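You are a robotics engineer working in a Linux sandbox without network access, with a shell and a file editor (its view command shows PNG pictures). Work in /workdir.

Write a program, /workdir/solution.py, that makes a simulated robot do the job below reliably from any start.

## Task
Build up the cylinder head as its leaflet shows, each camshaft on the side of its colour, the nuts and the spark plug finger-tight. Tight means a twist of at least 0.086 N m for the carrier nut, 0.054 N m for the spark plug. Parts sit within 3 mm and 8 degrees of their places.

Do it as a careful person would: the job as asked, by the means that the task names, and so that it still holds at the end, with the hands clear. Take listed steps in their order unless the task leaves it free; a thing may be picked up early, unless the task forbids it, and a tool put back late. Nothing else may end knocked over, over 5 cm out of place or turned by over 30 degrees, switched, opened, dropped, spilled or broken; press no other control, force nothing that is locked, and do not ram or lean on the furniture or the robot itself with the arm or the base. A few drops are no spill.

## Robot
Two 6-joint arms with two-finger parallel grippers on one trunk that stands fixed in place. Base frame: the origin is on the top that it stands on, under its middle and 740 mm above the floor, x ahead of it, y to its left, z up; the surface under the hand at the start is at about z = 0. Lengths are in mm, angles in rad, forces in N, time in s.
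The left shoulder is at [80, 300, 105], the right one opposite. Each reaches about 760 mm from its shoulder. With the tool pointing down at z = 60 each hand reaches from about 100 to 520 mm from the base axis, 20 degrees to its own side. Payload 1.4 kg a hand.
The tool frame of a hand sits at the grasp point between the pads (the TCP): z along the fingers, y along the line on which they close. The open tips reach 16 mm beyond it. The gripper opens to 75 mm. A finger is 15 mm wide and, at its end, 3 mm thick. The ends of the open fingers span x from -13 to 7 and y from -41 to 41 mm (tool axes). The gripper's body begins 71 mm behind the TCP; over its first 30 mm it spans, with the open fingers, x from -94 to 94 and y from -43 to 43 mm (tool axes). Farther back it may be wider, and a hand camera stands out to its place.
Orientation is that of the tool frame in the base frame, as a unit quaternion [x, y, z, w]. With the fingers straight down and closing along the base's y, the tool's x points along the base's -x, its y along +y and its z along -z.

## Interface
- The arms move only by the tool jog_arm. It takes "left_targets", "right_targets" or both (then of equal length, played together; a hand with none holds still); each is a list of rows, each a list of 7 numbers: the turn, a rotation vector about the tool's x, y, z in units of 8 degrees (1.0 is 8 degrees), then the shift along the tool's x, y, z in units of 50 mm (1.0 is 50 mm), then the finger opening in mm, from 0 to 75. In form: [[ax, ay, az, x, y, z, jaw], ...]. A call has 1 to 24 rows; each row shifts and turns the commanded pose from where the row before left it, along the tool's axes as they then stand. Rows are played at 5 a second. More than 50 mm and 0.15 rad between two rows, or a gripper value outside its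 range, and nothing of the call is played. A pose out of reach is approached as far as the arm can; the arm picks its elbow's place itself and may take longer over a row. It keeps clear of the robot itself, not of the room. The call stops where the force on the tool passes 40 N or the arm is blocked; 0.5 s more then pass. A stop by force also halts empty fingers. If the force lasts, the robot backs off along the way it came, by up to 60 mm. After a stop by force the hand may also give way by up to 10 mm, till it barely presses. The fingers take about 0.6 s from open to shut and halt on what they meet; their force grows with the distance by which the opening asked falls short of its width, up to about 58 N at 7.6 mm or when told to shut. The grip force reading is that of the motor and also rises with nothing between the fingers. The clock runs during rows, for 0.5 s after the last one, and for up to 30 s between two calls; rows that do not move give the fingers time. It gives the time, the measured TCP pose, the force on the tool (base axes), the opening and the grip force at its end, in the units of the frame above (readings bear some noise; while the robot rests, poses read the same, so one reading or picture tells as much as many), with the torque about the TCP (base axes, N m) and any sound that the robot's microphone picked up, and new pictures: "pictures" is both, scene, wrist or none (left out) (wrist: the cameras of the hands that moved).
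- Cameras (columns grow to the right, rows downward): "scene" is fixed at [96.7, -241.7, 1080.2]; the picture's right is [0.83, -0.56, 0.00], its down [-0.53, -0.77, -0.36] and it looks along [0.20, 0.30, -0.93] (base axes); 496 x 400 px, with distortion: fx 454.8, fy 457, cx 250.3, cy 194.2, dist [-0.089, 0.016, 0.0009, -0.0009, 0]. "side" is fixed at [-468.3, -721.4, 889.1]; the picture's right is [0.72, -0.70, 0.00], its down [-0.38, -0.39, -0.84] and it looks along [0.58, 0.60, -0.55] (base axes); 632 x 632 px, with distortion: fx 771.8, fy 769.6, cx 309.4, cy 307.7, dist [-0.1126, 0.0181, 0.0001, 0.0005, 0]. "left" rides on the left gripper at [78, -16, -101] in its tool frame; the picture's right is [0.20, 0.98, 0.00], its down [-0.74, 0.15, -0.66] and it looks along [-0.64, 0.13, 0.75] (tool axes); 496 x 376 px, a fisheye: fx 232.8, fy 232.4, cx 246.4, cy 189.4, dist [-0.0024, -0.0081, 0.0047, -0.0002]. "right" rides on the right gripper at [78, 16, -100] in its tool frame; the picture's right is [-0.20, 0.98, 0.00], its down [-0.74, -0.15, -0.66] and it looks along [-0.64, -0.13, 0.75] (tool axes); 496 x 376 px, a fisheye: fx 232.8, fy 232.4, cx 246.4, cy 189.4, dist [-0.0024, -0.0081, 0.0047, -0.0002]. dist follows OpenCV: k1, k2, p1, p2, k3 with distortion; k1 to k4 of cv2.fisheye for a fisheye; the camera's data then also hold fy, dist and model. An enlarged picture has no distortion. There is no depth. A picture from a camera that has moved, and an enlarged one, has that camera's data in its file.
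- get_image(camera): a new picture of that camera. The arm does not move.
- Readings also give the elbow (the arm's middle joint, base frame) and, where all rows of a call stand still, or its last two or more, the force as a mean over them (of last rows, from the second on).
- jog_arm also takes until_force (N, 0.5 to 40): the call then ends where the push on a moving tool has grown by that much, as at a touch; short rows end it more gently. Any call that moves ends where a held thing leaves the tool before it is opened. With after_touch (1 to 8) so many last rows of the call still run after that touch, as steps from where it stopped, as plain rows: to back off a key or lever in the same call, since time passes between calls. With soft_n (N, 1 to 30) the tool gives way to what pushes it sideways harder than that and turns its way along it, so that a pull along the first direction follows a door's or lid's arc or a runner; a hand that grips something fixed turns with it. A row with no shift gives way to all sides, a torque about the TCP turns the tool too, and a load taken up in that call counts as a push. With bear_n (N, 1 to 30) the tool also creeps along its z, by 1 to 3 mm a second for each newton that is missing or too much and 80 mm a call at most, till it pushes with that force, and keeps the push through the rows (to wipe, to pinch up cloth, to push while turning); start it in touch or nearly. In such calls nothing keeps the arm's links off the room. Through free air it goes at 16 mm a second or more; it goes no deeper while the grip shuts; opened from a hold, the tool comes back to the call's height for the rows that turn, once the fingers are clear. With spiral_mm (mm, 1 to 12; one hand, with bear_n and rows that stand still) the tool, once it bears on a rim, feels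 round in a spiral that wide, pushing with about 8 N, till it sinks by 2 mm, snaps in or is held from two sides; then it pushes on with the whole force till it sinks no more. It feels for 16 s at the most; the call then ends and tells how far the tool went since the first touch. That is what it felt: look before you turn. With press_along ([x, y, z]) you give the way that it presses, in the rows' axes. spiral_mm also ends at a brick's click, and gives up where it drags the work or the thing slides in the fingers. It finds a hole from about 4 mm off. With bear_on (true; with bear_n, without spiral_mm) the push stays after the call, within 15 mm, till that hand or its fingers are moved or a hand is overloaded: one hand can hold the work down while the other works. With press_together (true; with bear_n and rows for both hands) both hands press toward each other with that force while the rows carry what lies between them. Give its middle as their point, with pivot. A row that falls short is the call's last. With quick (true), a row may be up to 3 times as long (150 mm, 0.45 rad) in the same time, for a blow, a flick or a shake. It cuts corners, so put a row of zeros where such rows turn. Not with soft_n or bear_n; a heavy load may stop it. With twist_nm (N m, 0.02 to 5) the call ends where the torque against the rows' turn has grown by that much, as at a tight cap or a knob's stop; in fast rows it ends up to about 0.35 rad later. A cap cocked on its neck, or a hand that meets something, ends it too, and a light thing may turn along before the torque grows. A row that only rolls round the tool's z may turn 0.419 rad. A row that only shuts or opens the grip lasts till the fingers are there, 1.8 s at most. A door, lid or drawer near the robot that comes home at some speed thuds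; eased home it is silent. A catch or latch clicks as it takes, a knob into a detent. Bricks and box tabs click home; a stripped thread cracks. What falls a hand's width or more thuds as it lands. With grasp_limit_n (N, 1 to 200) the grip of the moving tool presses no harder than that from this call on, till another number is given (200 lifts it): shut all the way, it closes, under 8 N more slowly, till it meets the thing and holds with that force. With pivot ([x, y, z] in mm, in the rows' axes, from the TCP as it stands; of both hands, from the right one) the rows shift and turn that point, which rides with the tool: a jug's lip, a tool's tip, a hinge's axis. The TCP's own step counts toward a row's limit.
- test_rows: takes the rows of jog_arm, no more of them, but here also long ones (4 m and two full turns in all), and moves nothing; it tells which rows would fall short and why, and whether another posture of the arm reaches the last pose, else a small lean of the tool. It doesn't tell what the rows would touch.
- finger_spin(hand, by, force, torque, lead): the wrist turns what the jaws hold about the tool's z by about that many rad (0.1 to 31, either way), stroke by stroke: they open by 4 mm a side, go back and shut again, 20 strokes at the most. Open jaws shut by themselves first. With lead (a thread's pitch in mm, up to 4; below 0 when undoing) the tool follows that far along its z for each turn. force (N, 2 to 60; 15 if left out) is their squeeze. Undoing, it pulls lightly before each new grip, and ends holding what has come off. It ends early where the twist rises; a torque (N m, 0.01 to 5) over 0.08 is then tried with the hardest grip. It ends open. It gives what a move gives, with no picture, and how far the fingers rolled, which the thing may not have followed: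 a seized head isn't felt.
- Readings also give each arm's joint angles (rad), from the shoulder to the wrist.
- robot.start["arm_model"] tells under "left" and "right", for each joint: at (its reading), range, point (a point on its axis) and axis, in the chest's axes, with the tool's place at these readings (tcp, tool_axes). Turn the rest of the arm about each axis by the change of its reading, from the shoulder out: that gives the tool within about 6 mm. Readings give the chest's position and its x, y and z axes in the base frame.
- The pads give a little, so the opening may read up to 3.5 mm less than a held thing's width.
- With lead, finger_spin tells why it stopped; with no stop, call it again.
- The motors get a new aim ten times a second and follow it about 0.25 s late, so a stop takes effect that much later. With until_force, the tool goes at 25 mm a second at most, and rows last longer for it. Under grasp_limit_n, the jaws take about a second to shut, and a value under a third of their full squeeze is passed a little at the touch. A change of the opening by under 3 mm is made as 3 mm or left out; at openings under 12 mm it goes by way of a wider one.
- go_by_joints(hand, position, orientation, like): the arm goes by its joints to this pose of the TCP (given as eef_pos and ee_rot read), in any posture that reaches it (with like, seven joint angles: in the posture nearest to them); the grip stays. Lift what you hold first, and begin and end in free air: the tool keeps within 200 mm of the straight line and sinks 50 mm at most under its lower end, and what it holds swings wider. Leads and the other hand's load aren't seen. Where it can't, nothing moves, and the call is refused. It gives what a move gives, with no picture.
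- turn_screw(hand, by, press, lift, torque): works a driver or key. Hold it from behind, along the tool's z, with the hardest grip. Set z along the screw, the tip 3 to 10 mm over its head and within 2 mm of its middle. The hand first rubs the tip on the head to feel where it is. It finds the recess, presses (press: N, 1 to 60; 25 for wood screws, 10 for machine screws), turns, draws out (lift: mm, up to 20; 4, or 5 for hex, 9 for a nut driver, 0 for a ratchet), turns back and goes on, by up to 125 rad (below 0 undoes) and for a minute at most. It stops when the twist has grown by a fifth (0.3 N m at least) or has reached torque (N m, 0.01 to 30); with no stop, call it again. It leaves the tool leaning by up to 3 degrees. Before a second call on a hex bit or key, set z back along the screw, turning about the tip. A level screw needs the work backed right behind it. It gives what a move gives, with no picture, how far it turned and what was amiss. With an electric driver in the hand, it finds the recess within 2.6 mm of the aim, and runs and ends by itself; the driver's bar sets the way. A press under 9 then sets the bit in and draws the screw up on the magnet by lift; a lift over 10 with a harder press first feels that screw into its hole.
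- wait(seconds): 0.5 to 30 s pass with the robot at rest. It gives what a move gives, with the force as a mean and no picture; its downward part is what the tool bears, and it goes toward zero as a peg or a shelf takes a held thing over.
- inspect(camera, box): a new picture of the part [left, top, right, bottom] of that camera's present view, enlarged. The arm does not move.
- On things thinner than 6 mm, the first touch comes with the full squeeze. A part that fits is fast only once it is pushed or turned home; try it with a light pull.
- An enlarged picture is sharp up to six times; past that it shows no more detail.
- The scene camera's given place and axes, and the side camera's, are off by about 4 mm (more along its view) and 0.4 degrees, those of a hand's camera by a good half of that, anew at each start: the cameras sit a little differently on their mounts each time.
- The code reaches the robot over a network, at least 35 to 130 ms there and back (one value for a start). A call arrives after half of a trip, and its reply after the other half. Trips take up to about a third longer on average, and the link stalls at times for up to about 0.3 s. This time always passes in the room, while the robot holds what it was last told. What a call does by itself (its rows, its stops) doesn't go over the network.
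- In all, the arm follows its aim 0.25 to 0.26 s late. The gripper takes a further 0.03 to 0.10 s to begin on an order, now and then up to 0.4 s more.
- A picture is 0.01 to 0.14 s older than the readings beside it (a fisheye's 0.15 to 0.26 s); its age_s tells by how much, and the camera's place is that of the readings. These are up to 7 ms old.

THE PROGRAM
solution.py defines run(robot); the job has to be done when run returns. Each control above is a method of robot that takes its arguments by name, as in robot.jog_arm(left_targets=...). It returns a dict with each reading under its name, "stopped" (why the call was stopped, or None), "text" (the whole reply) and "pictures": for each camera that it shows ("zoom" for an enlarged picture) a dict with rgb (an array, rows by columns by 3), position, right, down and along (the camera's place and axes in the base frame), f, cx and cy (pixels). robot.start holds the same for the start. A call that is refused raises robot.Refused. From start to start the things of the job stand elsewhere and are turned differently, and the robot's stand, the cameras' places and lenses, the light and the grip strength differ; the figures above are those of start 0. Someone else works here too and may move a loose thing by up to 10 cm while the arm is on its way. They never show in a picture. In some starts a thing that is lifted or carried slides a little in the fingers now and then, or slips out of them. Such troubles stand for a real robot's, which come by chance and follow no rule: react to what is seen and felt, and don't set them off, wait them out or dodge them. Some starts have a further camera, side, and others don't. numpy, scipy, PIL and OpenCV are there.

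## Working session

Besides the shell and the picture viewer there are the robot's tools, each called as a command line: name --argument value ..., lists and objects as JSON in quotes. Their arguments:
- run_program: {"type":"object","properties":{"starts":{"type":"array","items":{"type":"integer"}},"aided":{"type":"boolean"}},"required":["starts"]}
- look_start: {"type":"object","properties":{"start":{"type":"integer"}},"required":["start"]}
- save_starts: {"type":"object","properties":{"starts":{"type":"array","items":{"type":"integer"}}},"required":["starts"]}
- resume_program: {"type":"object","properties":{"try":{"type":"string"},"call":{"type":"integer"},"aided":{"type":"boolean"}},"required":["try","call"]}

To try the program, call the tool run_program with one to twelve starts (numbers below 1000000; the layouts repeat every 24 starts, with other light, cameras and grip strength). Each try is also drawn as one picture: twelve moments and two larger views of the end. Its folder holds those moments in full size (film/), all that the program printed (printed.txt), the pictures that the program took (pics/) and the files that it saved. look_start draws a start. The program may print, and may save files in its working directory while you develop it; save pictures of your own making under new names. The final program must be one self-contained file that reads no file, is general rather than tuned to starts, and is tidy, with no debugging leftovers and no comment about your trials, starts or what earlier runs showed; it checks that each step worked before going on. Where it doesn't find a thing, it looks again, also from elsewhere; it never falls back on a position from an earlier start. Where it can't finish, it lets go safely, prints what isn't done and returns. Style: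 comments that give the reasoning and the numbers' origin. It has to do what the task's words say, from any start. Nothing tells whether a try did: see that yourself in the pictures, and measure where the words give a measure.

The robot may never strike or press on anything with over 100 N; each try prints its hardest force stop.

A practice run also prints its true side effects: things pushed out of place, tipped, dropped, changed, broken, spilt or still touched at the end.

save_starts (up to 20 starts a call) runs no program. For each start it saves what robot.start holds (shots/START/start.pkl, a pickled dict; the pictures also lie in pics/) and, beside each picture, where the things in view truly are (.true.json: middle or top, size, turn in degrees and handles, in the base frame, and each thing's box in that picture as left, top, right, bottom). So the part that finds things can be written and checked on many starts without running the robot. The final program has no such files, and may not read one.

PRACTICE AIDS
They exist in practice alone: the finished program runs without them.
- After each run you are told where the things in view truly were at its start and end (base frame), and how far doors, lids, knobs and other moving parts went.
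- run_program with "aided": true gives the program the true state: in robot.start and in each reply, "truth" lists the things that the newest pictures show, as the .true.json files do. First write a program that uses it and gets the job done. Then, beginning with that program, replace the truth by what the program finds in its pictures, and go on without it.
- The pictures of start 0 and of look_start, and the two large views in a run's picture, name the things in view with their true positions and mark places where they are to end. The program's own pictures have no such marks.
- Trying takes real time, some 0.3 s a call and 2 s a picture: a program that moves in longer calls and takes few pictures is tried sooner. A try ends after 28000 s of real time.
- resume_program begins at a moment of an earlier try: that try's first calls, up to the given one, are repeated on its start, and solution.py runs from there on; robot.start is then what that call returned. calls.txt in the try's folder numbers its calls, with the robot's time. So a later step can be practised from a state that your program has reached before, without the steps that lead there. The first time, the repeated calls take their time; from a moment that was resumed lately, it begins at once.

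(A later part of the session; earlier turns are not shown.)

```bash
cd /workdir; ls; wc -l src/*.py; cat solution.py; cat build.sh; cat w/dev.py
```

```text
build.sh
pics
runs
shots
solution.py
src
start0
w
    11 src/00_head.py
    77 src/10_geometry.py
   150 src/20_shape.py
   194 src/25_models.py
   251 src/30_view.py
   331 src/40_arm.py
   129 src/45_space.py
    36 src/50_calibrate.py
   102 src/55_kinds.py
   216 src/60_survey.py
    91 src/65_world.py
   246 src/70_plan.py
    81 src/75_closeup.py
   544 src/80_job.py
  2459 total
import sys; sys.path.insert(0,'/workdir/w')
import dev
dev.KEEP=('held','part');dev.sol.TRIES=12
def run(robot): dev.main(robot,only=(7,8))
#!/bin/bash
cd /workdir; cat src/*.py > w/sol.py; grep -v '# DEV$' w/sol.py > w/final.py
"""development wrapper: logging, overlays, snapshots"""
import sys,pickle,time,os,io,re,glob,traceback
sys.path.insert(0,'/workdir/w')
os.environ.setdefault('OMP_NUM_THREADS','1')
import numpy as np,cv2,viz,sol
cv2.setNumThreads(1)
np.set_printoptions(precision=1,suppress=True,linewidth=200)
class Rec:
    def __init__(s,robot): s.r=robot;s.start=robot.start;s.Refused=robot.Refused;s.n=0;s.clock=0;s.f=open('rec.pkl','wb');s.wait=0;s.truth=None
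    def __getattr__(s,name):
        def call(**k):
            s.n+=1;t=time.time()
            try: r=getattr(s.r,name)(**k)
            except s.r.Refused as e: log('REFUSED',name,str(e)[:200]);raise
            s.wait+=time.time()-t;s.clock=r.get('clock',s.clock)
            pickle.dump((s.n,name,k,{a:b for a,b in r.items() if a!='pictures'}),s.f);s.f.flush()
            if r.get('truth'): s.truth=r['truth'];J[0] and note(s.truth)
            if r.get('stopped') : log('STOPPED',r['stopped'])
            if name!='test_rows':
                for l in r['text'].split('\n'):
                    if re.search('sound|hear|thud|click|crack|reach|short',l): log('TEXT',l[:200])
            return r
        return call
R=[None];N=[0];F=[None];T0=time.time()
def fmt(a): return f'{a:.2f}' if isinstance(a,(float,np.floating)) else re.sub(r'\s+',' ',str(a)).replace('[ ','[') if not isinstance(a,str) else a
def log(*a):
    if a[0]=='  paint': return
    if F[0] is None: F[0]=open('log.txt','w')
    F[0].write(f'{R[0].n if R[0] else 0} '+' '.join(map(fmt,a))+'\n');F[0].flush()
def show(view,items,label='',*more):
    os.makedirs('dbg',exist_ok=True);n=R[0].n
    cv2.imwrite(f'dbg/{n:04d}_{label.split()[0]}.jpg',viz.draw(view,items,1.2,f'{n} {label}'),[1,85])
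    pickle.dump((dict(rgb=cv2.imencode('.png',view.rgb)[1],f=view.f,cx=view.centre[0],cy=view.centre[1]),view.camera,[T for _,T in items],label,more,[(shname(sh),T) for sh,T in view.screens if shname(sh)],R[0].truth,J[0].world.head),open(f'dbg/{n:04d}.pkl','wb')) if KEEP and label.split()[0] in KEEP else None
KEEP=()
def shname(sh):
    if sh is sol.HEAD: return 'HEAD'
    for k in sol.KINDS:
        if sh is k.shape: return k.name
    for a in J[0].arms:
        if sh is sol.hand_shape(round(a.gap)): return round(a.gap)
def getview(f):
    pic,cam,Ts,label,more,scr,truth,head=pickle.load(open(f,'rb'));pic['rgb']=cv2.imdecode(pic['rgb'],1)
    K={k.name:k.shape for k in sol.KINDS};K['HEAD']=sol.HEAD
    v=sol.View(pic,cam,[(K[n] if isinstance(n,str) else sol.hand_shape(n),T) for n,T in scr])
    v.T,v.label,v.more,v.truth,v.head,v.file=Ts[0],label,more,truth,head,f
    return v
NAMES={'tappet':('bucket tappet',(0,0,11)),'spark plug':('spark plug',(0,0,36.5)),'dowel':('dowel pin',(0,0,12)),'carrier':('cam carrier',(0,0,9)),'nut':('carrier nut',(0,0,5.5)),'camshaft':('t camshaft',(0,9,0))}
J=[None]
def true(kind,T):
    """true less believed middle, both relative to the head, and true/believed tilt"""
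    t=R[0].truth
    if not t: return ''
    t=t['things'] if isinstance(t,dict) else t
    if kind.name not in NAMES: return ''
    name,mid=NAMES[kind.name];head=J[0].world.head
    real=min([(365,80),(365,130),(365,380)],key=lambda h:sol.norm(h-head[:2,3]))
    if sol.norm(real-head[:2,3])>30: real=head[:2,3]
    p=sol.apply(sol.inv(head)@T,mid);c=[x for x in t if name in x['name']]
    if not c: return 'T?'
    x=min(c,key=lambda x:sol.norm(np.array(x['centre'])-(*real,0)-p));q=np.array(x['centre'])-(*real,0)
    return f"| T {fmt(q)} off {fmt((q-p).round(1))} tilt {x['tilt']}/{np.degrees(np.arccos(min(1,T[2,2]))):.0f}"
sol.true=true
def stuck(arm,goal,space):
    os.makedirs('snap',exist_ok=True);J[0].stuck=(arm,goal,space)
    for a in J[0].arms: a.reply={k:v for k,v in a.reply.items() if k!='pictures'}
    dump(J[0],f'snap/stuck{R[0].n}.pkl');del J[0].stuck
sol.stuck=stuck
sol.log,sol.show=log,show
def table(robot):
    t={'robot':robot}
    for k in sol.KINDS: t[k.name]=k;t[k.name+'.shape']=k.shape
    return t
def dump(job,name):
    ids={id(v):k for k,v in table(job.robot).items()};ids.update({id(s):('step',i) for i,s in enumerate(sol.STEPS)})
    class P(pickle.Pickler):
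        def persistent_id(s,o): return ids.get(id(o))
    with open(name,'wb') as f: P(f).dump((job,job.robot.n))
def load(name,robot):
    t=table(robot)
    class U(pickle.Unpickler):
        def persistent_load(s,k): return sol.STEPS[k[1]] if isinstance(k,tuple) else t[k]
    job,n=U(open(name,'rb')).load()
    if job.world: job.world.__dict__.setdefault('failures',[])
    return job,n
def snap(job):
    os.makedirs('snap',exist_ok=True)
    for a in job.arms: a.reply={k:v for k,v in a.reply.items() if k!='pictures'}
    dump(job,f'snap/{job.robot.n}.pkl');log('SNAP',f'clock {job.robot.clock:.0f} real {time.time()-T0:.0f} cpu {time.process_time():.0f}')
def start(robot,resume=None):
    r=R[0]=Rec(robot)
    if not resume:
        pickle.dump(robot.start,open('start.pkl','wb'));return sol.Job(r)
    run=os.path.dirname(os.path.dirname(resume));r.start=pickle.load(open(run+'/start.pkl','rb'));pickle.dump(r.start,open('start.pkl','wb'))
    job,r.n=load(resume,r);return job
LAST={}
def note(t):
    t=t['things'] if isinstance(t,dict) else t
    for x in t:
        if 't camshaft' in x['name']:
            v=(x['tilt'],)
            if LAST.get(x['name'],(0,))!=v and x['centre'][2]<100 and x['centre'][2]>96 and not any(a.part and a.part.kind is sol.CAMSHAFT for a in J[0].arms): log('    TRUE',x['name'][:4],x['centre'],x['tilt']);LAST[x['name']]=v
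def final(): return str(LAST)
def number(): return int(re.search(r'start(\d+)',os.getcwd())[1])
def main(robot,resume=None,steps=15,only=None):
    job=J[0]=start(robot,resume)
    try:
        if not resume:
            job.begin();snap(job)
            import dettest;log('SURVEY',dettest.compare(job.world,number()))
        for k in only or (): job.install(sol.STEPS[k]);snap(job)
        while len(job.done)<steps and not only:
            job.install(sol.STEPS[len(job.done)]);snap(job)
        if steps==15: job.park()
        msg='END ok'
    except Exception as e: msg='END FAIL '+(str(e) if isinstance(e,(sol.Trouble,sol.Impasse)) else traceback.format_exc()[-700:])
    log('FINAL',final());log(msg);print(msg,len(job.done),f'calls {job.robot.n} real {time.time()-T0:.0f} cpu {time.process_time():.0f}')
```

```bash
cd /workdir; cat src/80_job.py
```

```text
# ---------------------------------------------------------------------------
# The job.
# ---------------------------------------------------------------------------
# The leaflet's steps in their order: kind, colour, and the seat in the head's frame.
STEPS = ([(TAPPET, None, shift(a * VALVE_X, b * VALVE_Y, 62.0)) for a in (1, -1) for b in SIGNS]
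         + [(PLUG, None, shift(z=62.2))]
         + [(DOWEL, None, shift(0, b * WALL_Y, 87.0)) for b in SIGNS]
         + [(CAMSHAFT, "blue", shift(VALVE_X, 0, WALL_TOP)), (CAMSHAFT, "red", shift(-VALVE_X, 0, WALL_TOP))]
         + [(CARRIER, None, shift(0, b * WALL_Y, WALL_TOP)) for b in SIGNS]
         + [(NUT, None, shift(a * STUD_X, b * WALL_Y, 116.0)) for a, b in ((1, -1), (-1, 1), (1, 1), (-1, -1))])
TUCKED = np.array([0, -0.2, 1.3, 1.45, 0, 0])     # the hand is 300 mm up, over everything on the bench
PARKED = np.array([2.1, 0.2, 1.2, 1.3, 0, 0])     # the left arm, behind the bench and out of the cameras' way
# A thread counts as tight once it takes this much more twist (N m) than it did running free: over
# both 0.086 and 0.054, and under the 0.2 at which the fingers slip on the plug's insulator.
TIGHT_TWIST = 0.12
FREE_TWIST = 0.08                                 # what the wrist's own friction reads as
TRIES = 30


class Job:
    def __init__(self, robot):
        self.robot = robot
        self.arms = [Arm(robot, name) for name in ("left", "right")]
        self.arm = None                           # the one that is out; the other one is parked
        self.eye, self.world = None, None
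        self.done, self.attempt = [], None        # the steps, and the tool's pose for the move in hand

    # -- getting about -----------------------------------------------------------------------
    def swing(self, arm, outward):
        """Between the parking place and the tucked pose, high over the bench."""
        side = np.array([1 if arm.name == "left" else -1, 1, 1, 1, 1, 1])
        aside = side * np.r_[1.7, TUCKED[1:]]
        marks = [aside, TUCKED] if outward else [np.r_[arm.q[0], TUCKED[1:]], aside, side * PARKED]
        arm.follow(joint_lines(arm, [arm.q] + marks, 38.0))

    def park(self):
        arm = self.arm
        if arm:
            arm.bias = np.eye(4)
            arm.follow(route(arm, np.r_[arm.q[0], TUCKED[1:]], self.world.space()))
            self.swing(arm, False)
            self.arm = None

    def use(self, arm):
        if arm is not self.arm:
            self.park()
            self.arm = arm
            self.swing(arm, True)
        if not arm.calibrated:
            self.calibrate()

    def go(self, T):
        arm = self.arm
        arm.bias = np.eye(4)
        q = leant(arm, T)
        if q is None:
            raise Trouble(f"the {arm.name} arm does not reach so far")
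        arm.follow(route(arm, q, self.world.space()))

    def rise(self, by, learn=0):
        """Up and away, as far as the arm can."""
        arm = self.arm
        if abs(apply(arm.pose, TIPS)[2] + by / 2 - arm.base[2]) < 30 and (arm.part or abs(arm.pose[2, 1]) < 0.07):
            return arm.heave(by)
        for height in np.arange(by, 0, -4.0):
            goal = raised(arm, arm.pose, height, empty=not arm.part)
            if goal is not None and arm.line(goal):
                return arm.move(goal, 8.0, learn)

    # -- getting to know the place -----------------------------------------------------------
    def begin(self):
        for arm in self.arms:
            # A hand may start right beside the head, so it first goes straight up.
            start = arm.pose
            arm.follow([q for z in range(15, 130, 15) if (q := lifted(arm, start, z)) is not None] or [arm.q])
            arm.anchor()
            self.swing(arm, False)
        fixed = [FixedCamera(self.robot, name) for name in ("scene", "side") if name in self.robot.start["pictures"]]
        for eye in fixed + self.arms + fixed:
            if eye in self.arms:
                self.swing(eye, True)
            head = spot_head(eye)
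            if eye in self.arms:
                self.swing(eye, False)
            if head is not None:
                break
        else:
            raise Impasse("no camera shows the cylinder head")
        self.eye = eye if eye in fixed else fixed[0]
        self.world = World(Bench(head, spot_leaflet(self.eye, head)), self.arms)
        self.overview()
        # The bare head shows its edges best, so the right arm is calibrated now if it may be wanted.
        if self.arms[1].reach(head[:3, 3]) < 600:
            with suppress(Trouble):
                self.use(self.arms[1])
        self.use(self.arms[0])
        self.find(lambda: not any(map(self.world.lacks, KINDS)), 12)

    def calibrate(self):
        """Look at the head from poses that differ in the wrist's roll and pitch, and in the arm's reach."""
        arm, world, head = self.arm, self.world, self.world.head
        azimuth, reach = arm.azimuth(head[:3, 3]), arm.reach(head[:3, 3])
        sightings, mounted = [], False
        for other in self.arms:                   # the fixed camera's error is the same for both
            if other.calibrated:
                arm.foot = arm.base + (other.foot - other.base) * (1, 1, 0)
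        # Two spare poses stand in for views that fail.
        for roll, lean, back, z in ((0, 0.15, 60, 168), (1.2, 0.15, 0, 168), (-1.0, 0.15, 50, 168), (0, 0.6, 130, 135),
                                    (0, -0.1, -10, 200), (0.5, 0.3, 90, 180), (-0.5, 0.3, 90, 180)):
            if len(sightings) == 5:
                break
            try:
                self.go(tool_down(arm.around(azimuth, np.clip(reach - back, 190, 450), z), azimuth + roll, lean))
                mounted = mounted or find_mount(arm)
                view = arm.look(apply(head, HEAD_MIDDLE), 105)
            except Trouble as e:
                log(" cal failed", str(e))  # DEV
                continue
            view.screens += world.screens(head=False)
            tool, rough = arm.pose, len(sightings) < 2
            guesses = [tool @ shift(z=z) @ rot_z(a * DEG) @ inv(tool) @ head
                       for a in range(-9, 10, 3) for z in (-8, 0, 8)] if rough else [head]
            spread = [8, 8, 8, 0.05, 0.05, 0.05] if rough else [3, 3, 3, 0.015, 0.015, 0.015]
            support, seen, _ = search(view, HEAD, guesses, 25 if rough else 8, lambda T: doubt(T, spread),
                                      HEAD_MIDDLE, False, 6)[0]
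            show(view, [(HEAD, seen)], f"cal {support:.2f}")  # DEV
            log(" cal", arm.name, mounted, support, to_step(inv(head) @ seen) * [1, 1, 1, 57, 57, 57])  # DEV
            if support > 0.7:
                sightings.append((arm.sagged(arm.q), inv(tool) @ seen))
                solve_offsets(arm, sightings, head)
        if len(sightings) < 3:
            raise Trouble(f"the {arm.name} hand's camera does not make out the head")
        arm.calibrated = True
        log(" offsets", arm.offsets * 1e3, "foot", arm.foot - arm.base)  # DEV

    def overview(self):
        """Survey the bench with the fixed camera, the arms out of its way."""
        self.park()
        views = [self.eye.look(middle, 150) for middle in tiles(self.eye, self.world.places[::2], 150)]
        for view in filter(None, views):
            view.screens = [arm.limbs() for arm in self.arms]
        self.world.survey(list(filter(None, views)))

    def vantages(self, places, chances):
        """Poses from which a hand's camera sees some places, as (worth, arm, joints), the best first."""
        found, space, screens = [], self.world.space(), self.world.screens()
        for arm, out, aside, roll in itertools.product(self.arms, (230, 320, 410, 500), (-0.3, 0, 0.3),
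                                                       (0, -0.8, 0.8, -1.5, 1.5)):
            azimuth = arm.azimuth(places.mean(axis=0)) + aside
            q = leant(arm, tool_down(arm.around(azimuth, out, 160), azimuth + roll, 0.1))
            if q is None or abs(out - arm.reach(places.mean(axis=0))) > 300:
                continue
            T = arm.pose_at(q)
            camera = T @ arm.mount
            seen = in_sight(self.robot, arm.name, camera, places, 25)
            if seen.any() and space.clearance(hand_solids(arm, 75), T) > 18:
                seen &= unhidden(screens + [(hand_shape(round(arm.gap)), T)], camera[:3, 3], places, 6.0)
                worth = chances[seen] @ np.minimum(300 / norm(places[seen] - camera[:3, 3]), 1)
                found.append((worth * (1 - 0.03 * abs(roll)) * (1 if arm is self.arms[0] else 0.5), arm, q))
        return sorted(found, key=lambda f: -f[0])

    def find(self, found, looks):
        """Look about until something is found: where it most likely is, and each time from elsewhere."""
        used = []
        for count in range(looks):
            if found():
                break
            if count % 12 == 6 and self.done:
                self.overview()
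                continue
            places, chances = self.world.likeliest()
            for _, arm, q in [v for v in self.vantages(places, chances)
                              if all(np.abs(v[2] - other).max() > 0.2 for other in used)][:3]:
                used.append(q)
                try:
                    self.use(arm)
                    self.go(arm.pose_at(q))
                    view = arm.look(places.mean(axis=0), 115)
                except Trouble:
                    continue
                log(" look", arm.name, places.mean(axis=0).round(), chances.sum())  # DEV
                self.world.survey([view])
                show(view, [(p.kind.outline, p.pose) for p in self.world.parts], "find")  # DEV
                break
            self.world.discount(places)
        return found()

    # -- close looks -------------------------------------------------------------------------
    def register(self, point=None, radius=105):
        """Look at the head, and take it that the hand is off by as much as the head seems to be.

        Without a point it looks at all of the head that is in view, and allows for a larger error.
        """
        arm, head, wide = self.arm, self.world.head, point is None
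        if wide:
            points = apply(head, HEAD.points)
            points = points[in_sight(self.robot, arm.name, arm.camera, points, 20)]
            if len(points) < 50:
                raise Trouble("the head is not in view")
            point = points.mean(axis=0)
        view = arm.look(point, radius)
        view.screens += self.world.screens(head=False)
        if wide:
            support, seen, _ = search(view, HEAD, [head], 6, lambda T: doubt(T, [3, 3, 3, 0.01, 0.01, 0.01], shift(*point)),
                                      apply(inv(head), point), False, 2)[0]
        else:
            seen, _ = fit([view], HEAD, head, doubt(head, [1, 1, 1, 0.003, 0.003, 0.003], arm.pose),
                          (1.5, 1.0, 0.6, 0.4, 0.3))
            support = view.support(HEAD, seen)[0]
        show(view, [(HEAD, seen)], f"head {support:.2f}")  # DEV
        log("   head", support, view.support(HEAD, seen)[1], apply(head @ inv(seen), point) - point)  # DEV
        if support > 0.55:
            arm.bias = head @ inv(seen) @ arm.bias
        elif wide:
            raise Trouble("the head is not made out")
        else:
            self.register()

    def examine(self, part, reach, seat=None):
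        """Measure where a part is. Tells whether it was made out."""
        arm, kind, before = self.arm, part.kind, part.pose
        view = arm.look(part.middle, kind.radius + reach + 5)
        view.screens += self.world.screens(part)
        on_head = self.world.on_head(part.middle)
        tilt = 0.05 if kind is CAMSHAFT or on_head and kind is not NUT else 0.005
        support, seen = locate(view, kind, before, reach, 5.0 if kind is CAMSHAFT and reach > 6 else 2.0, tilt)
        show(view, [(kind.shape, seen), (kind.shape, before)][:1], f"part {support:.2f}", kind.name, before)  # DEV
        log("   part", support, apply(seen, kind.middle) - part.middle, to_step(inv(before) @ seen)[3:] / DEG, true(kind, seen))  # DEV
        if support < kind.least:
            return False
        part.pose = seen
        if kind is CAMSHAFT:
            return True
        if seat is not None:
            # A picture hardly tells how far off a part is, but it is on the seat's axis.
            eye = view.camera[:3, 3]
            ray = part.middle - eye
            slide = ray * (ray[:2] @ (seat[:2, 3] - eye[:2]) / (ray[:2] @ ray[:2]) - 1)
            if norm(slide) < 7:
                part.pose = shift(*slide) @ part.pose
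        elif not on_head:
            # It stands at a known height; what seems otherwise is the arm's error.
            fix = shift(z=apply(before, kind.middle)[2] - part.middle[2])
            arm.bias, part.pose = fix @ arm.bias, fix @ part.pose
        return True

    def miss(self, part):
        self.world.lose(part, part.middle)
        raise Trouble(f"the {part.kind.name} is not where it was")

    def pinpoint(self, part, reach):
        """Measure a part that is to be handled. One that is not there is struck off."""
        if not self.examine(part, reach):
            self.miss(part)

    def confirm(self, part, seat):
        """Measure how a part lies on the head; if that is unclear from here, from two other sides."""
        arm = self.arm
        for turn in (None, 0.9, -0.9):
            with suppress(Trouble):
                if turn:
                    self.go(tool_down((*part.middle[:2], 172), arm.azimuth(part.middle) + turn, 0.15))
                    self.register()
                self.register(part.middle, 75)
                if self.examine(part, 5, seat):
                    log("  confirm", part.kind.name, offset(part, seat)[0], offset(part, seat)[1] / DEG)  # DEV
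                    return
        self.miss(part)

    def check_hold(self, fresh=False):
        """Make sure that the part is in the fingers, and measure how; it may have slid."""
        arm = self.arm
        if arm.gap >= 4:
            support, hold, as_was = locate_held(arm)
            log("   held", support, as_was, arm.gap, to_step(shift(z=-10) @ hold @ inv(arm.hold) @ shift(z=10)) * [1, 1, 1, 57, 57, 57], true(arm.part.kind, arm.pose @ hold))  # DEV
            # The first measure, against the plain table, is the better one unless it clearly fails.
            if support > arm.part.kind.least and (fresh or support > as_was + 0.1):
                arm.hold = hold
        if arm.gap < 4:
            raise Trouble(f"the {arm.part.kind.name} has slipped out")

    # -- handling ----------------------------------------------------------------------------
    def approach(self, part, grasp, within):
        """Bring the open fingers to just over a part."""
        arm = self.arm
        above = over(arm, part.kind, part.pose, part.pose @ grasp.pose, spare=8 * DEG)
        if above is None:
            raise Trouble(f"the {part.kind.name} is just out of reach")
        if norm(arm.error(above, TIPS)[:3]) > 10:
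            arm.move(above)
        arm.settle(above, TIPS, within, 4.0, 1.5 * DEG, 2.5 * DEG)

    def fetch(self, part, seat):
        """Take a part, unless a close look first shows that it has to be planned again."""
        station = Plan(self.world, self.arms, part, seat).taking()
        arm, kind, grasp = station.arm, part.kind, station.grasp
        log(" fetch", kind.name, part.middle.round(), arm.name, "grasp", kind.grasps.index(grasp), station.cost, station.total)  # DEV
        if not arm.calibrated:
            return self.use(arm)
        self.use(arm)
        part.pose, arm.jaw = station.place, station.opening
        self.attempt = T = part.pose @ grasp.pose
        self.go(over(arm, kind, part.pose, T, HOVER))
        if self.world.on_head(part.middle):
            self.register()
        self.pinpoint(part, 14)
        change = to_step(inv(T) @ part.pose @ grasp.pose)
        if norm(change[:3]) > 7 or norm(change[3:]) > 6 * DEG:
            return
        self.approach(part, grasp, 1.5)
        self.pinpoint(part, 4)
        self.approach(part, grasp, 1.2)
        T = part.pose @ grasp.pose
        arm.move(shift(z=1) @ T, 6.0, 0)
        # Friction alone leaves the hand up to 6 mm high.
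        if arm.error(T, TIPS)[2] > -9:
            arm.settle(T, TIPS, 1.2, 0.9, 1.5 * DEG, 2.5 * DEG, 7)
        if arm.error(T, TIPS)[2] < -3:
            raise Trouble(f"the fingers landed on something by the {kind.name}")
        arm.grip(0)
        log("   grasp", arm.error(T, TIPS)[:3], "gap", arm.gap, arm.reply[arm.name + "_grip_force"])  # DEV
        if not -3.6 < arm.gap - grasp.width < 2.5:             # the pads give by up to 3.5 mm
            arm.release(station.opening)
            raise Trouble(f"the fingers did not close on the {kind.name} as planned")
        # The jaws have centred the part and squared it to themselves.
        arm.load(part, from_step(to_step(inv(arm.pose) @ T) * (1, 0, 1, 0, 1, 0)) @ inv(grasp.pose))
        part.misses = 0
        self.world.parts.remove(part)
        # What the arm falls short by as it lifts is the part's weight.
        self.rise(station.site.rise + 8 * (kind is CAMSHAFT), 0.9 if kind.long else 0)
        log("   load", (arm.centre - arm.unloaded[0]) * 1e3)  # DEV
        self.check_hold(fresh=True)

    def aim(self, place):
        """Bring the held part to a pose just over the head, by what the camera sees of the head."""
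        arm, kind = self.arm, self.arm.part.kind
        self.register()
        self.check_hold()
        goal, point = place @ inv(arm.hold), arm.hold[:3, 3]
        turn = 0.35 * DEG if kind.long else 2 * DEG             # 0.4 mm at a carrier's stud holes
        arm.move(shift(z=2) @ goal, 6.0)
        for _ in range(4):
            arm.settle(goal, point, 0.35, 1.2, 1.0 * DEG, turn, 10)
            self.register(place[:3, 3] - 8 * EZ, max(62, kind.radius + 10))
            error = arm.error(goal, point)
            log("   aim", error[:3], error[3:] / DEG)  # DEV
            if norm(error[:2]) < 0.5 and abs(error[5]) < 1.3 * turn:
                break

    def lower(self, place, start, enough):
        """Let the held part down from start mm over a pose. Tells whether it came to within enough of it."""
        arm = self.arm
        goal, point = place @ inv(arm.hold), arm.hold[:3, 3]
        for z in np.arange(start - 3.5, -20, -3.5):
            arm.move(shift(z=z) @ goal, 6.0, 0)
            height = -arm.error(goal, point)[2]
            log("    z", z, -arm.error(goal, point)[:3], arm.reply[arm.name + "_ft_force"], true(arm.part.kind, arm.pose @ arm.hold))  # DEV
            # The arm gives 2 mm to the newton: 3 mm is a touch, 11 mm a push that a chamfer turns aside.
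            if height - z > (3.0 if height < enough else 11.0):
                break
        return height < enough

    def let_go(self, opening):
        arm, part = self.arm, self.arm.part
        part.pose = arm.pose @ arm.hold
        log("   unload", (arm.centre - arm.unloaded[0]) * 1e3, (arm.width - arm.unloaded[1]) * 1e3)  # DEV
        arm.unload()
        self.world.parts.append(part)
        arm.release(opening)
        before = apply(arm.pose, TIPS)  # DEV
        self.rise(overhead(part.kind, part.pose, arm.pose) + 3)
        log("   risen", apply(arm.pose, TIPS) - before)  # DEV

    def set_down(self, station):
        """Lay the held part on the table or in the camshafts' rest."""
        arm, part, place, rack = self.arm, self.arm.part, station.place, station.site.rack
        self.go(shift(z=32 if rack else 20) @ place @ inv(arm.hold))
        if rack:
            place = inv(rack.pose) @ place
            self.examine(rack, 14)                # if the shaft hides it, it is taken to be where it was
            place = rack.pose @ place
        self.check_hold()
        above = shift(z=16 if rack else 8) @ place @ inv(arm.hold)
        arm.move(above, 6.0)
        arm.settle(above, arm.hold[:3, 3], 1.2, 3.0, 1.5 * DEG, 1.5 * DEG)
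        self.lower(place, 16.0 if rack else 8.0, 4.0)
        self.let_go(station.opening)
        part.pose = place
        if arm is not self.arms[0]:               # it would be in the left arm's way
            self.park()

    def deliver(self, seat):
        """Put the held part into its seat or, failing that, down where it can be taken better."""
        arm, part, kind = self.arm, self.arm.part, self.arm.part.kind
        part.pose = arm.pose @ arm.hold if kind is not CAMSHAFT else part.pose
        plan = Plan(self.world, self.arms, part, seat)
        station = plan.delivery(arm, Grasp(inv(arm.hold), arm.gap + 1.5), direct=part.misses < 5)
        log(" deliver", "seat" if station.site is plan.goal else station.place[:3, 3].round(), station.cost, station.stroke / DEG, camshaft_roll(station.place) / DEG)  # DEV
        self.attempt = station.place @ inv(arm.hold)
        if station.site is not plan.goal:
            return self.set_down(station)
        place = shift(z=-plan.end * (not kind.thread)) @ station.place
        start = kind.entry + 2.5 - (place[2, 3] - seat[2, 3])
        if norm((arm.pose @ arm.hold)[:3, 3] - place[:3, 3]) > start + 20:
            self.go(shift(z=start + 20) @ place @ inv(arm.hold))
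        # The picture is least sure along its line of sight, so later tries are spread that way.
        along = unit((place[:3, 3] - arm.camera[:3, 3]) * (1, 1, 0))
        place = shift(*along * (0, 0, 0.7, -0.7, 0, 1.3, -1.3)[part.misses % 7]) @ place
        self.aim(shift(z=start) @ place)
        arm.heave(start - 7 - (arm.pose @ arm.hold - place)[2, 3])
        log("    dip", start - 7, (arm.pose @ arm.hold - place)[:3, 3], true(kind, arm.pose @ arm.hold))  # DEV
        if not self.lower(place, start - 7, kind.drop):
            self.check_hold()                     # if it has slid just now, it only seems too high
        if (arm.pose @ arm.hold - place)[2, 3] > kind.drop:
            arm.move(shift(z=start + 8) @ place @ inv(arm.hold), 6.0, 0)
            raise Trouble(f"the {kind.name} did not go in")
        if kind is CAMSHAFT:
            arm.move(shift(*seat[:3, :3] @ (-2.0, 0, -0.7)) @ arm.pose, 6.0, 0)
            log("    z side", -arm.error(place @ inv(arm.hold), arm.hold[:3, 3])[:3], true(kind, arm.pose @ arm.hold))  # DEV
        if station.stroke:
            # The thread only catches under a light push, and has to before the part is let go.
            self.turn(place, arm.hold, (-3.0, 0), (-3.4, station.stroke))
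        self.let_go(station.opening)
        self.confirm(part, seat)

    def turn(self, place, hold, start, end, jaw=None):
        """Turn the hand about a part's axis, between two (height, clockwise angle) pairs."""
        arm = self.arm
        marks = np.linspace(start, end, int(abs(end[1] - start[1]) / (7.9 * DEG)) + 2)[1:]
        path = [arm.joints_for(place @ shift(z=z) @ rot_z(-angle) @ inv(hold), 0.01) for z, angle in marks]
        if any(q is None for q in path):
            raise Trouble("the wrist cannot make the stroke")
        arm.follow(path, 0.4 * (arm.gap > 17 and jaw is None), jaw)

    def tighten(self, part, seat):
        """Screw a part home stroke by stroke, till it is down and resists."""
        station = Plan(self.world, self.arms, part, seat).screwing()
        arm, kind, place, stroke = station.arm, part.kind, station.place, station.stroke
        log(" tighten", arm.name, "grasp", kind.grasps.index(station.grasp), station.cost, stroke / DEG)  # DEV
        self.use(arm)
        travel, pitch = kind.thread
        hold, lead = inv(station.grasp.pose), pitch * stroke / (2 * np.pi)
        height = offset(part, seat)[0][2]
        arm.jaw = opening = station.opening + 2               # room for a nut's corners
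        T = shift(z=height) @ place @ station.grasp.pose
        self.attempt, part.pose = T, shift(z=height) @ place
        self.go(shift(z=overhead(kind, part.pose, T) + 8) @ T)
        self.register()
        self.approach(part, station.grasp, 1.2)
        arm.move(T, 6.0, 0)
        twists, firm = [FREE_TWIST] * 3, False
        for count in range(int(2 * travel / lead) + 6):
            arm.settle(shift(z=height) @ place @ inv(hold), hold[:3, 3], 1.3, 1.3, 2 * DEG, 4 * DEG, 4)
            if count % 5 == 4:
                part.pose = shift(z=height) @ place
                self.register(part.middle, 75)
                self.examine(part, 5, seat)
                log("  height", offset(part, seat)[0])  # DEV
                height = max(offset(part, seat)[0][2], 0.0)
            press = 3.0 if height > travel - pitch else 0.5
            # Near the end the stroke is made in short steps, to feel the twist rise before the jaws slip.
            marks = np.linspace((height - press, 0), (height - press - lead, stroke),
                                2 if height > lead + 0.7 else round(stroke / (15 * DEG)) + 1)
            for start, end in zip(marks, marks[1:]):
                self.turn(place, hold, start, end, jaw=0 if arm.jaw else None)
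                twists.append(arm.reply[arm.name + "_moment"][2])
                log("    turn", count, height, end[1] / DEG, -arm.error(place @ shift(z=end[0]) @ rot_z(-end[1]) @ inv(hold), hold[:3, 3])[:3], "M", twists[-1], "gap", arm.gap)  # DEV
                # One reading is only good to 0.03 N m, so three are taken together.
                firm = np.mean(twists[-3:]) > min(np.median(twists), 1.5 * FREE_TWIST) + TIGHT_TWIST
                if firm:
                    break
            if arm.gap < 4:
                raise Trouble(f"the fingers lost the {kind.name}")
            height = max(height - lead, 0.0)
            arm.release(opening)
            if firm:
                break
            self.turn(place, hold, (height, end[1]), (height, 0))
        part.pose = shift(z=height) @ place
        self.rise(overhead(kind, part.pose, arm.pose) + 3)
        self.confirm(part, seat)
        part.tight = firm and offset(part, seat)[0][2] < 1.2
        if not part.tight:
            raise Trouble(f"the {kind.name} did not screw home")

    def recover(self):
        """After a step has failed: note what the hand holds, get it into free air and know its command."""
        arm = self.arm
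        if self.attempt is not None:
            self.world.failures.append(self.attempt)
        if arm is None:
            return
        if not arm.sure:
            self.rise(25)
            arm.anchor()
        if arm.part:
            arm.part.misses += 1
        if arm.part and arm.gap < 4:
            self.world.lose(arm.part, arm.pose[:3, 3])
            arm.unload()
        if not arm.part:
            if arm.jaw == 0:
                arm.release(max(arm.gap + 9, 20))
            self.rise(25)

    # -- the steps ---------------------------------------------------------------------------
    def advance(self, kind, colour, seat):
        """Make the next move toward filling a seat. Tells whether it is filled."""
        world = self.world
        if self.arm and self.arm.part:
            return self.deliver(seat)
        if not self.find(lambda: world.loose(kind, colour), 40):
            raise Impasse(f"no {kind.name} is to be found")
        part = min(world.loose(kind, colour),
                   key=lambda p: (not world.on_head(p.middle), p.tries // 3, norm(p.middle - seat[:3, 3])))
        away, angle = offset(part, seat)
        # Of the 3 mm and 8 degrees that the task allows, some is left for the measure's own error.
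        if kind.thread and norm(away[:2]) < 3 and away[2] < kind.thread[0] + 2:
            part.seated = part.tight
            if not part.tight:
                self.tighten(part, seat)
        elif norm(away[:2]) < 2.4 and -3 < away[2] < 1.8 and angle < 5.5 * DEG:
            part.seated = True
        else:
            part.tries += 1
            self.fetch(part, seat)
        if part.seated:
            part.pose = seat @ shift(*away[:2]) if kind.long else seat
        return part.seated

    def install(self, step):
        kind, colour, seat = step
        log("STEP", len(self.done), kind.name)  # DEV
        for _ in range(TRIES):
            try:
                self.attempt = None
                if self.advance(kind, colour, self.world.head @ seat):
                    return self.done.append(step)
            except Trouble as trouble:
                log("TROUBLE", str(trouble))  # DEV
                self.recover()
        raise Impasse(f"the {kind.name} could not be fitted")
```

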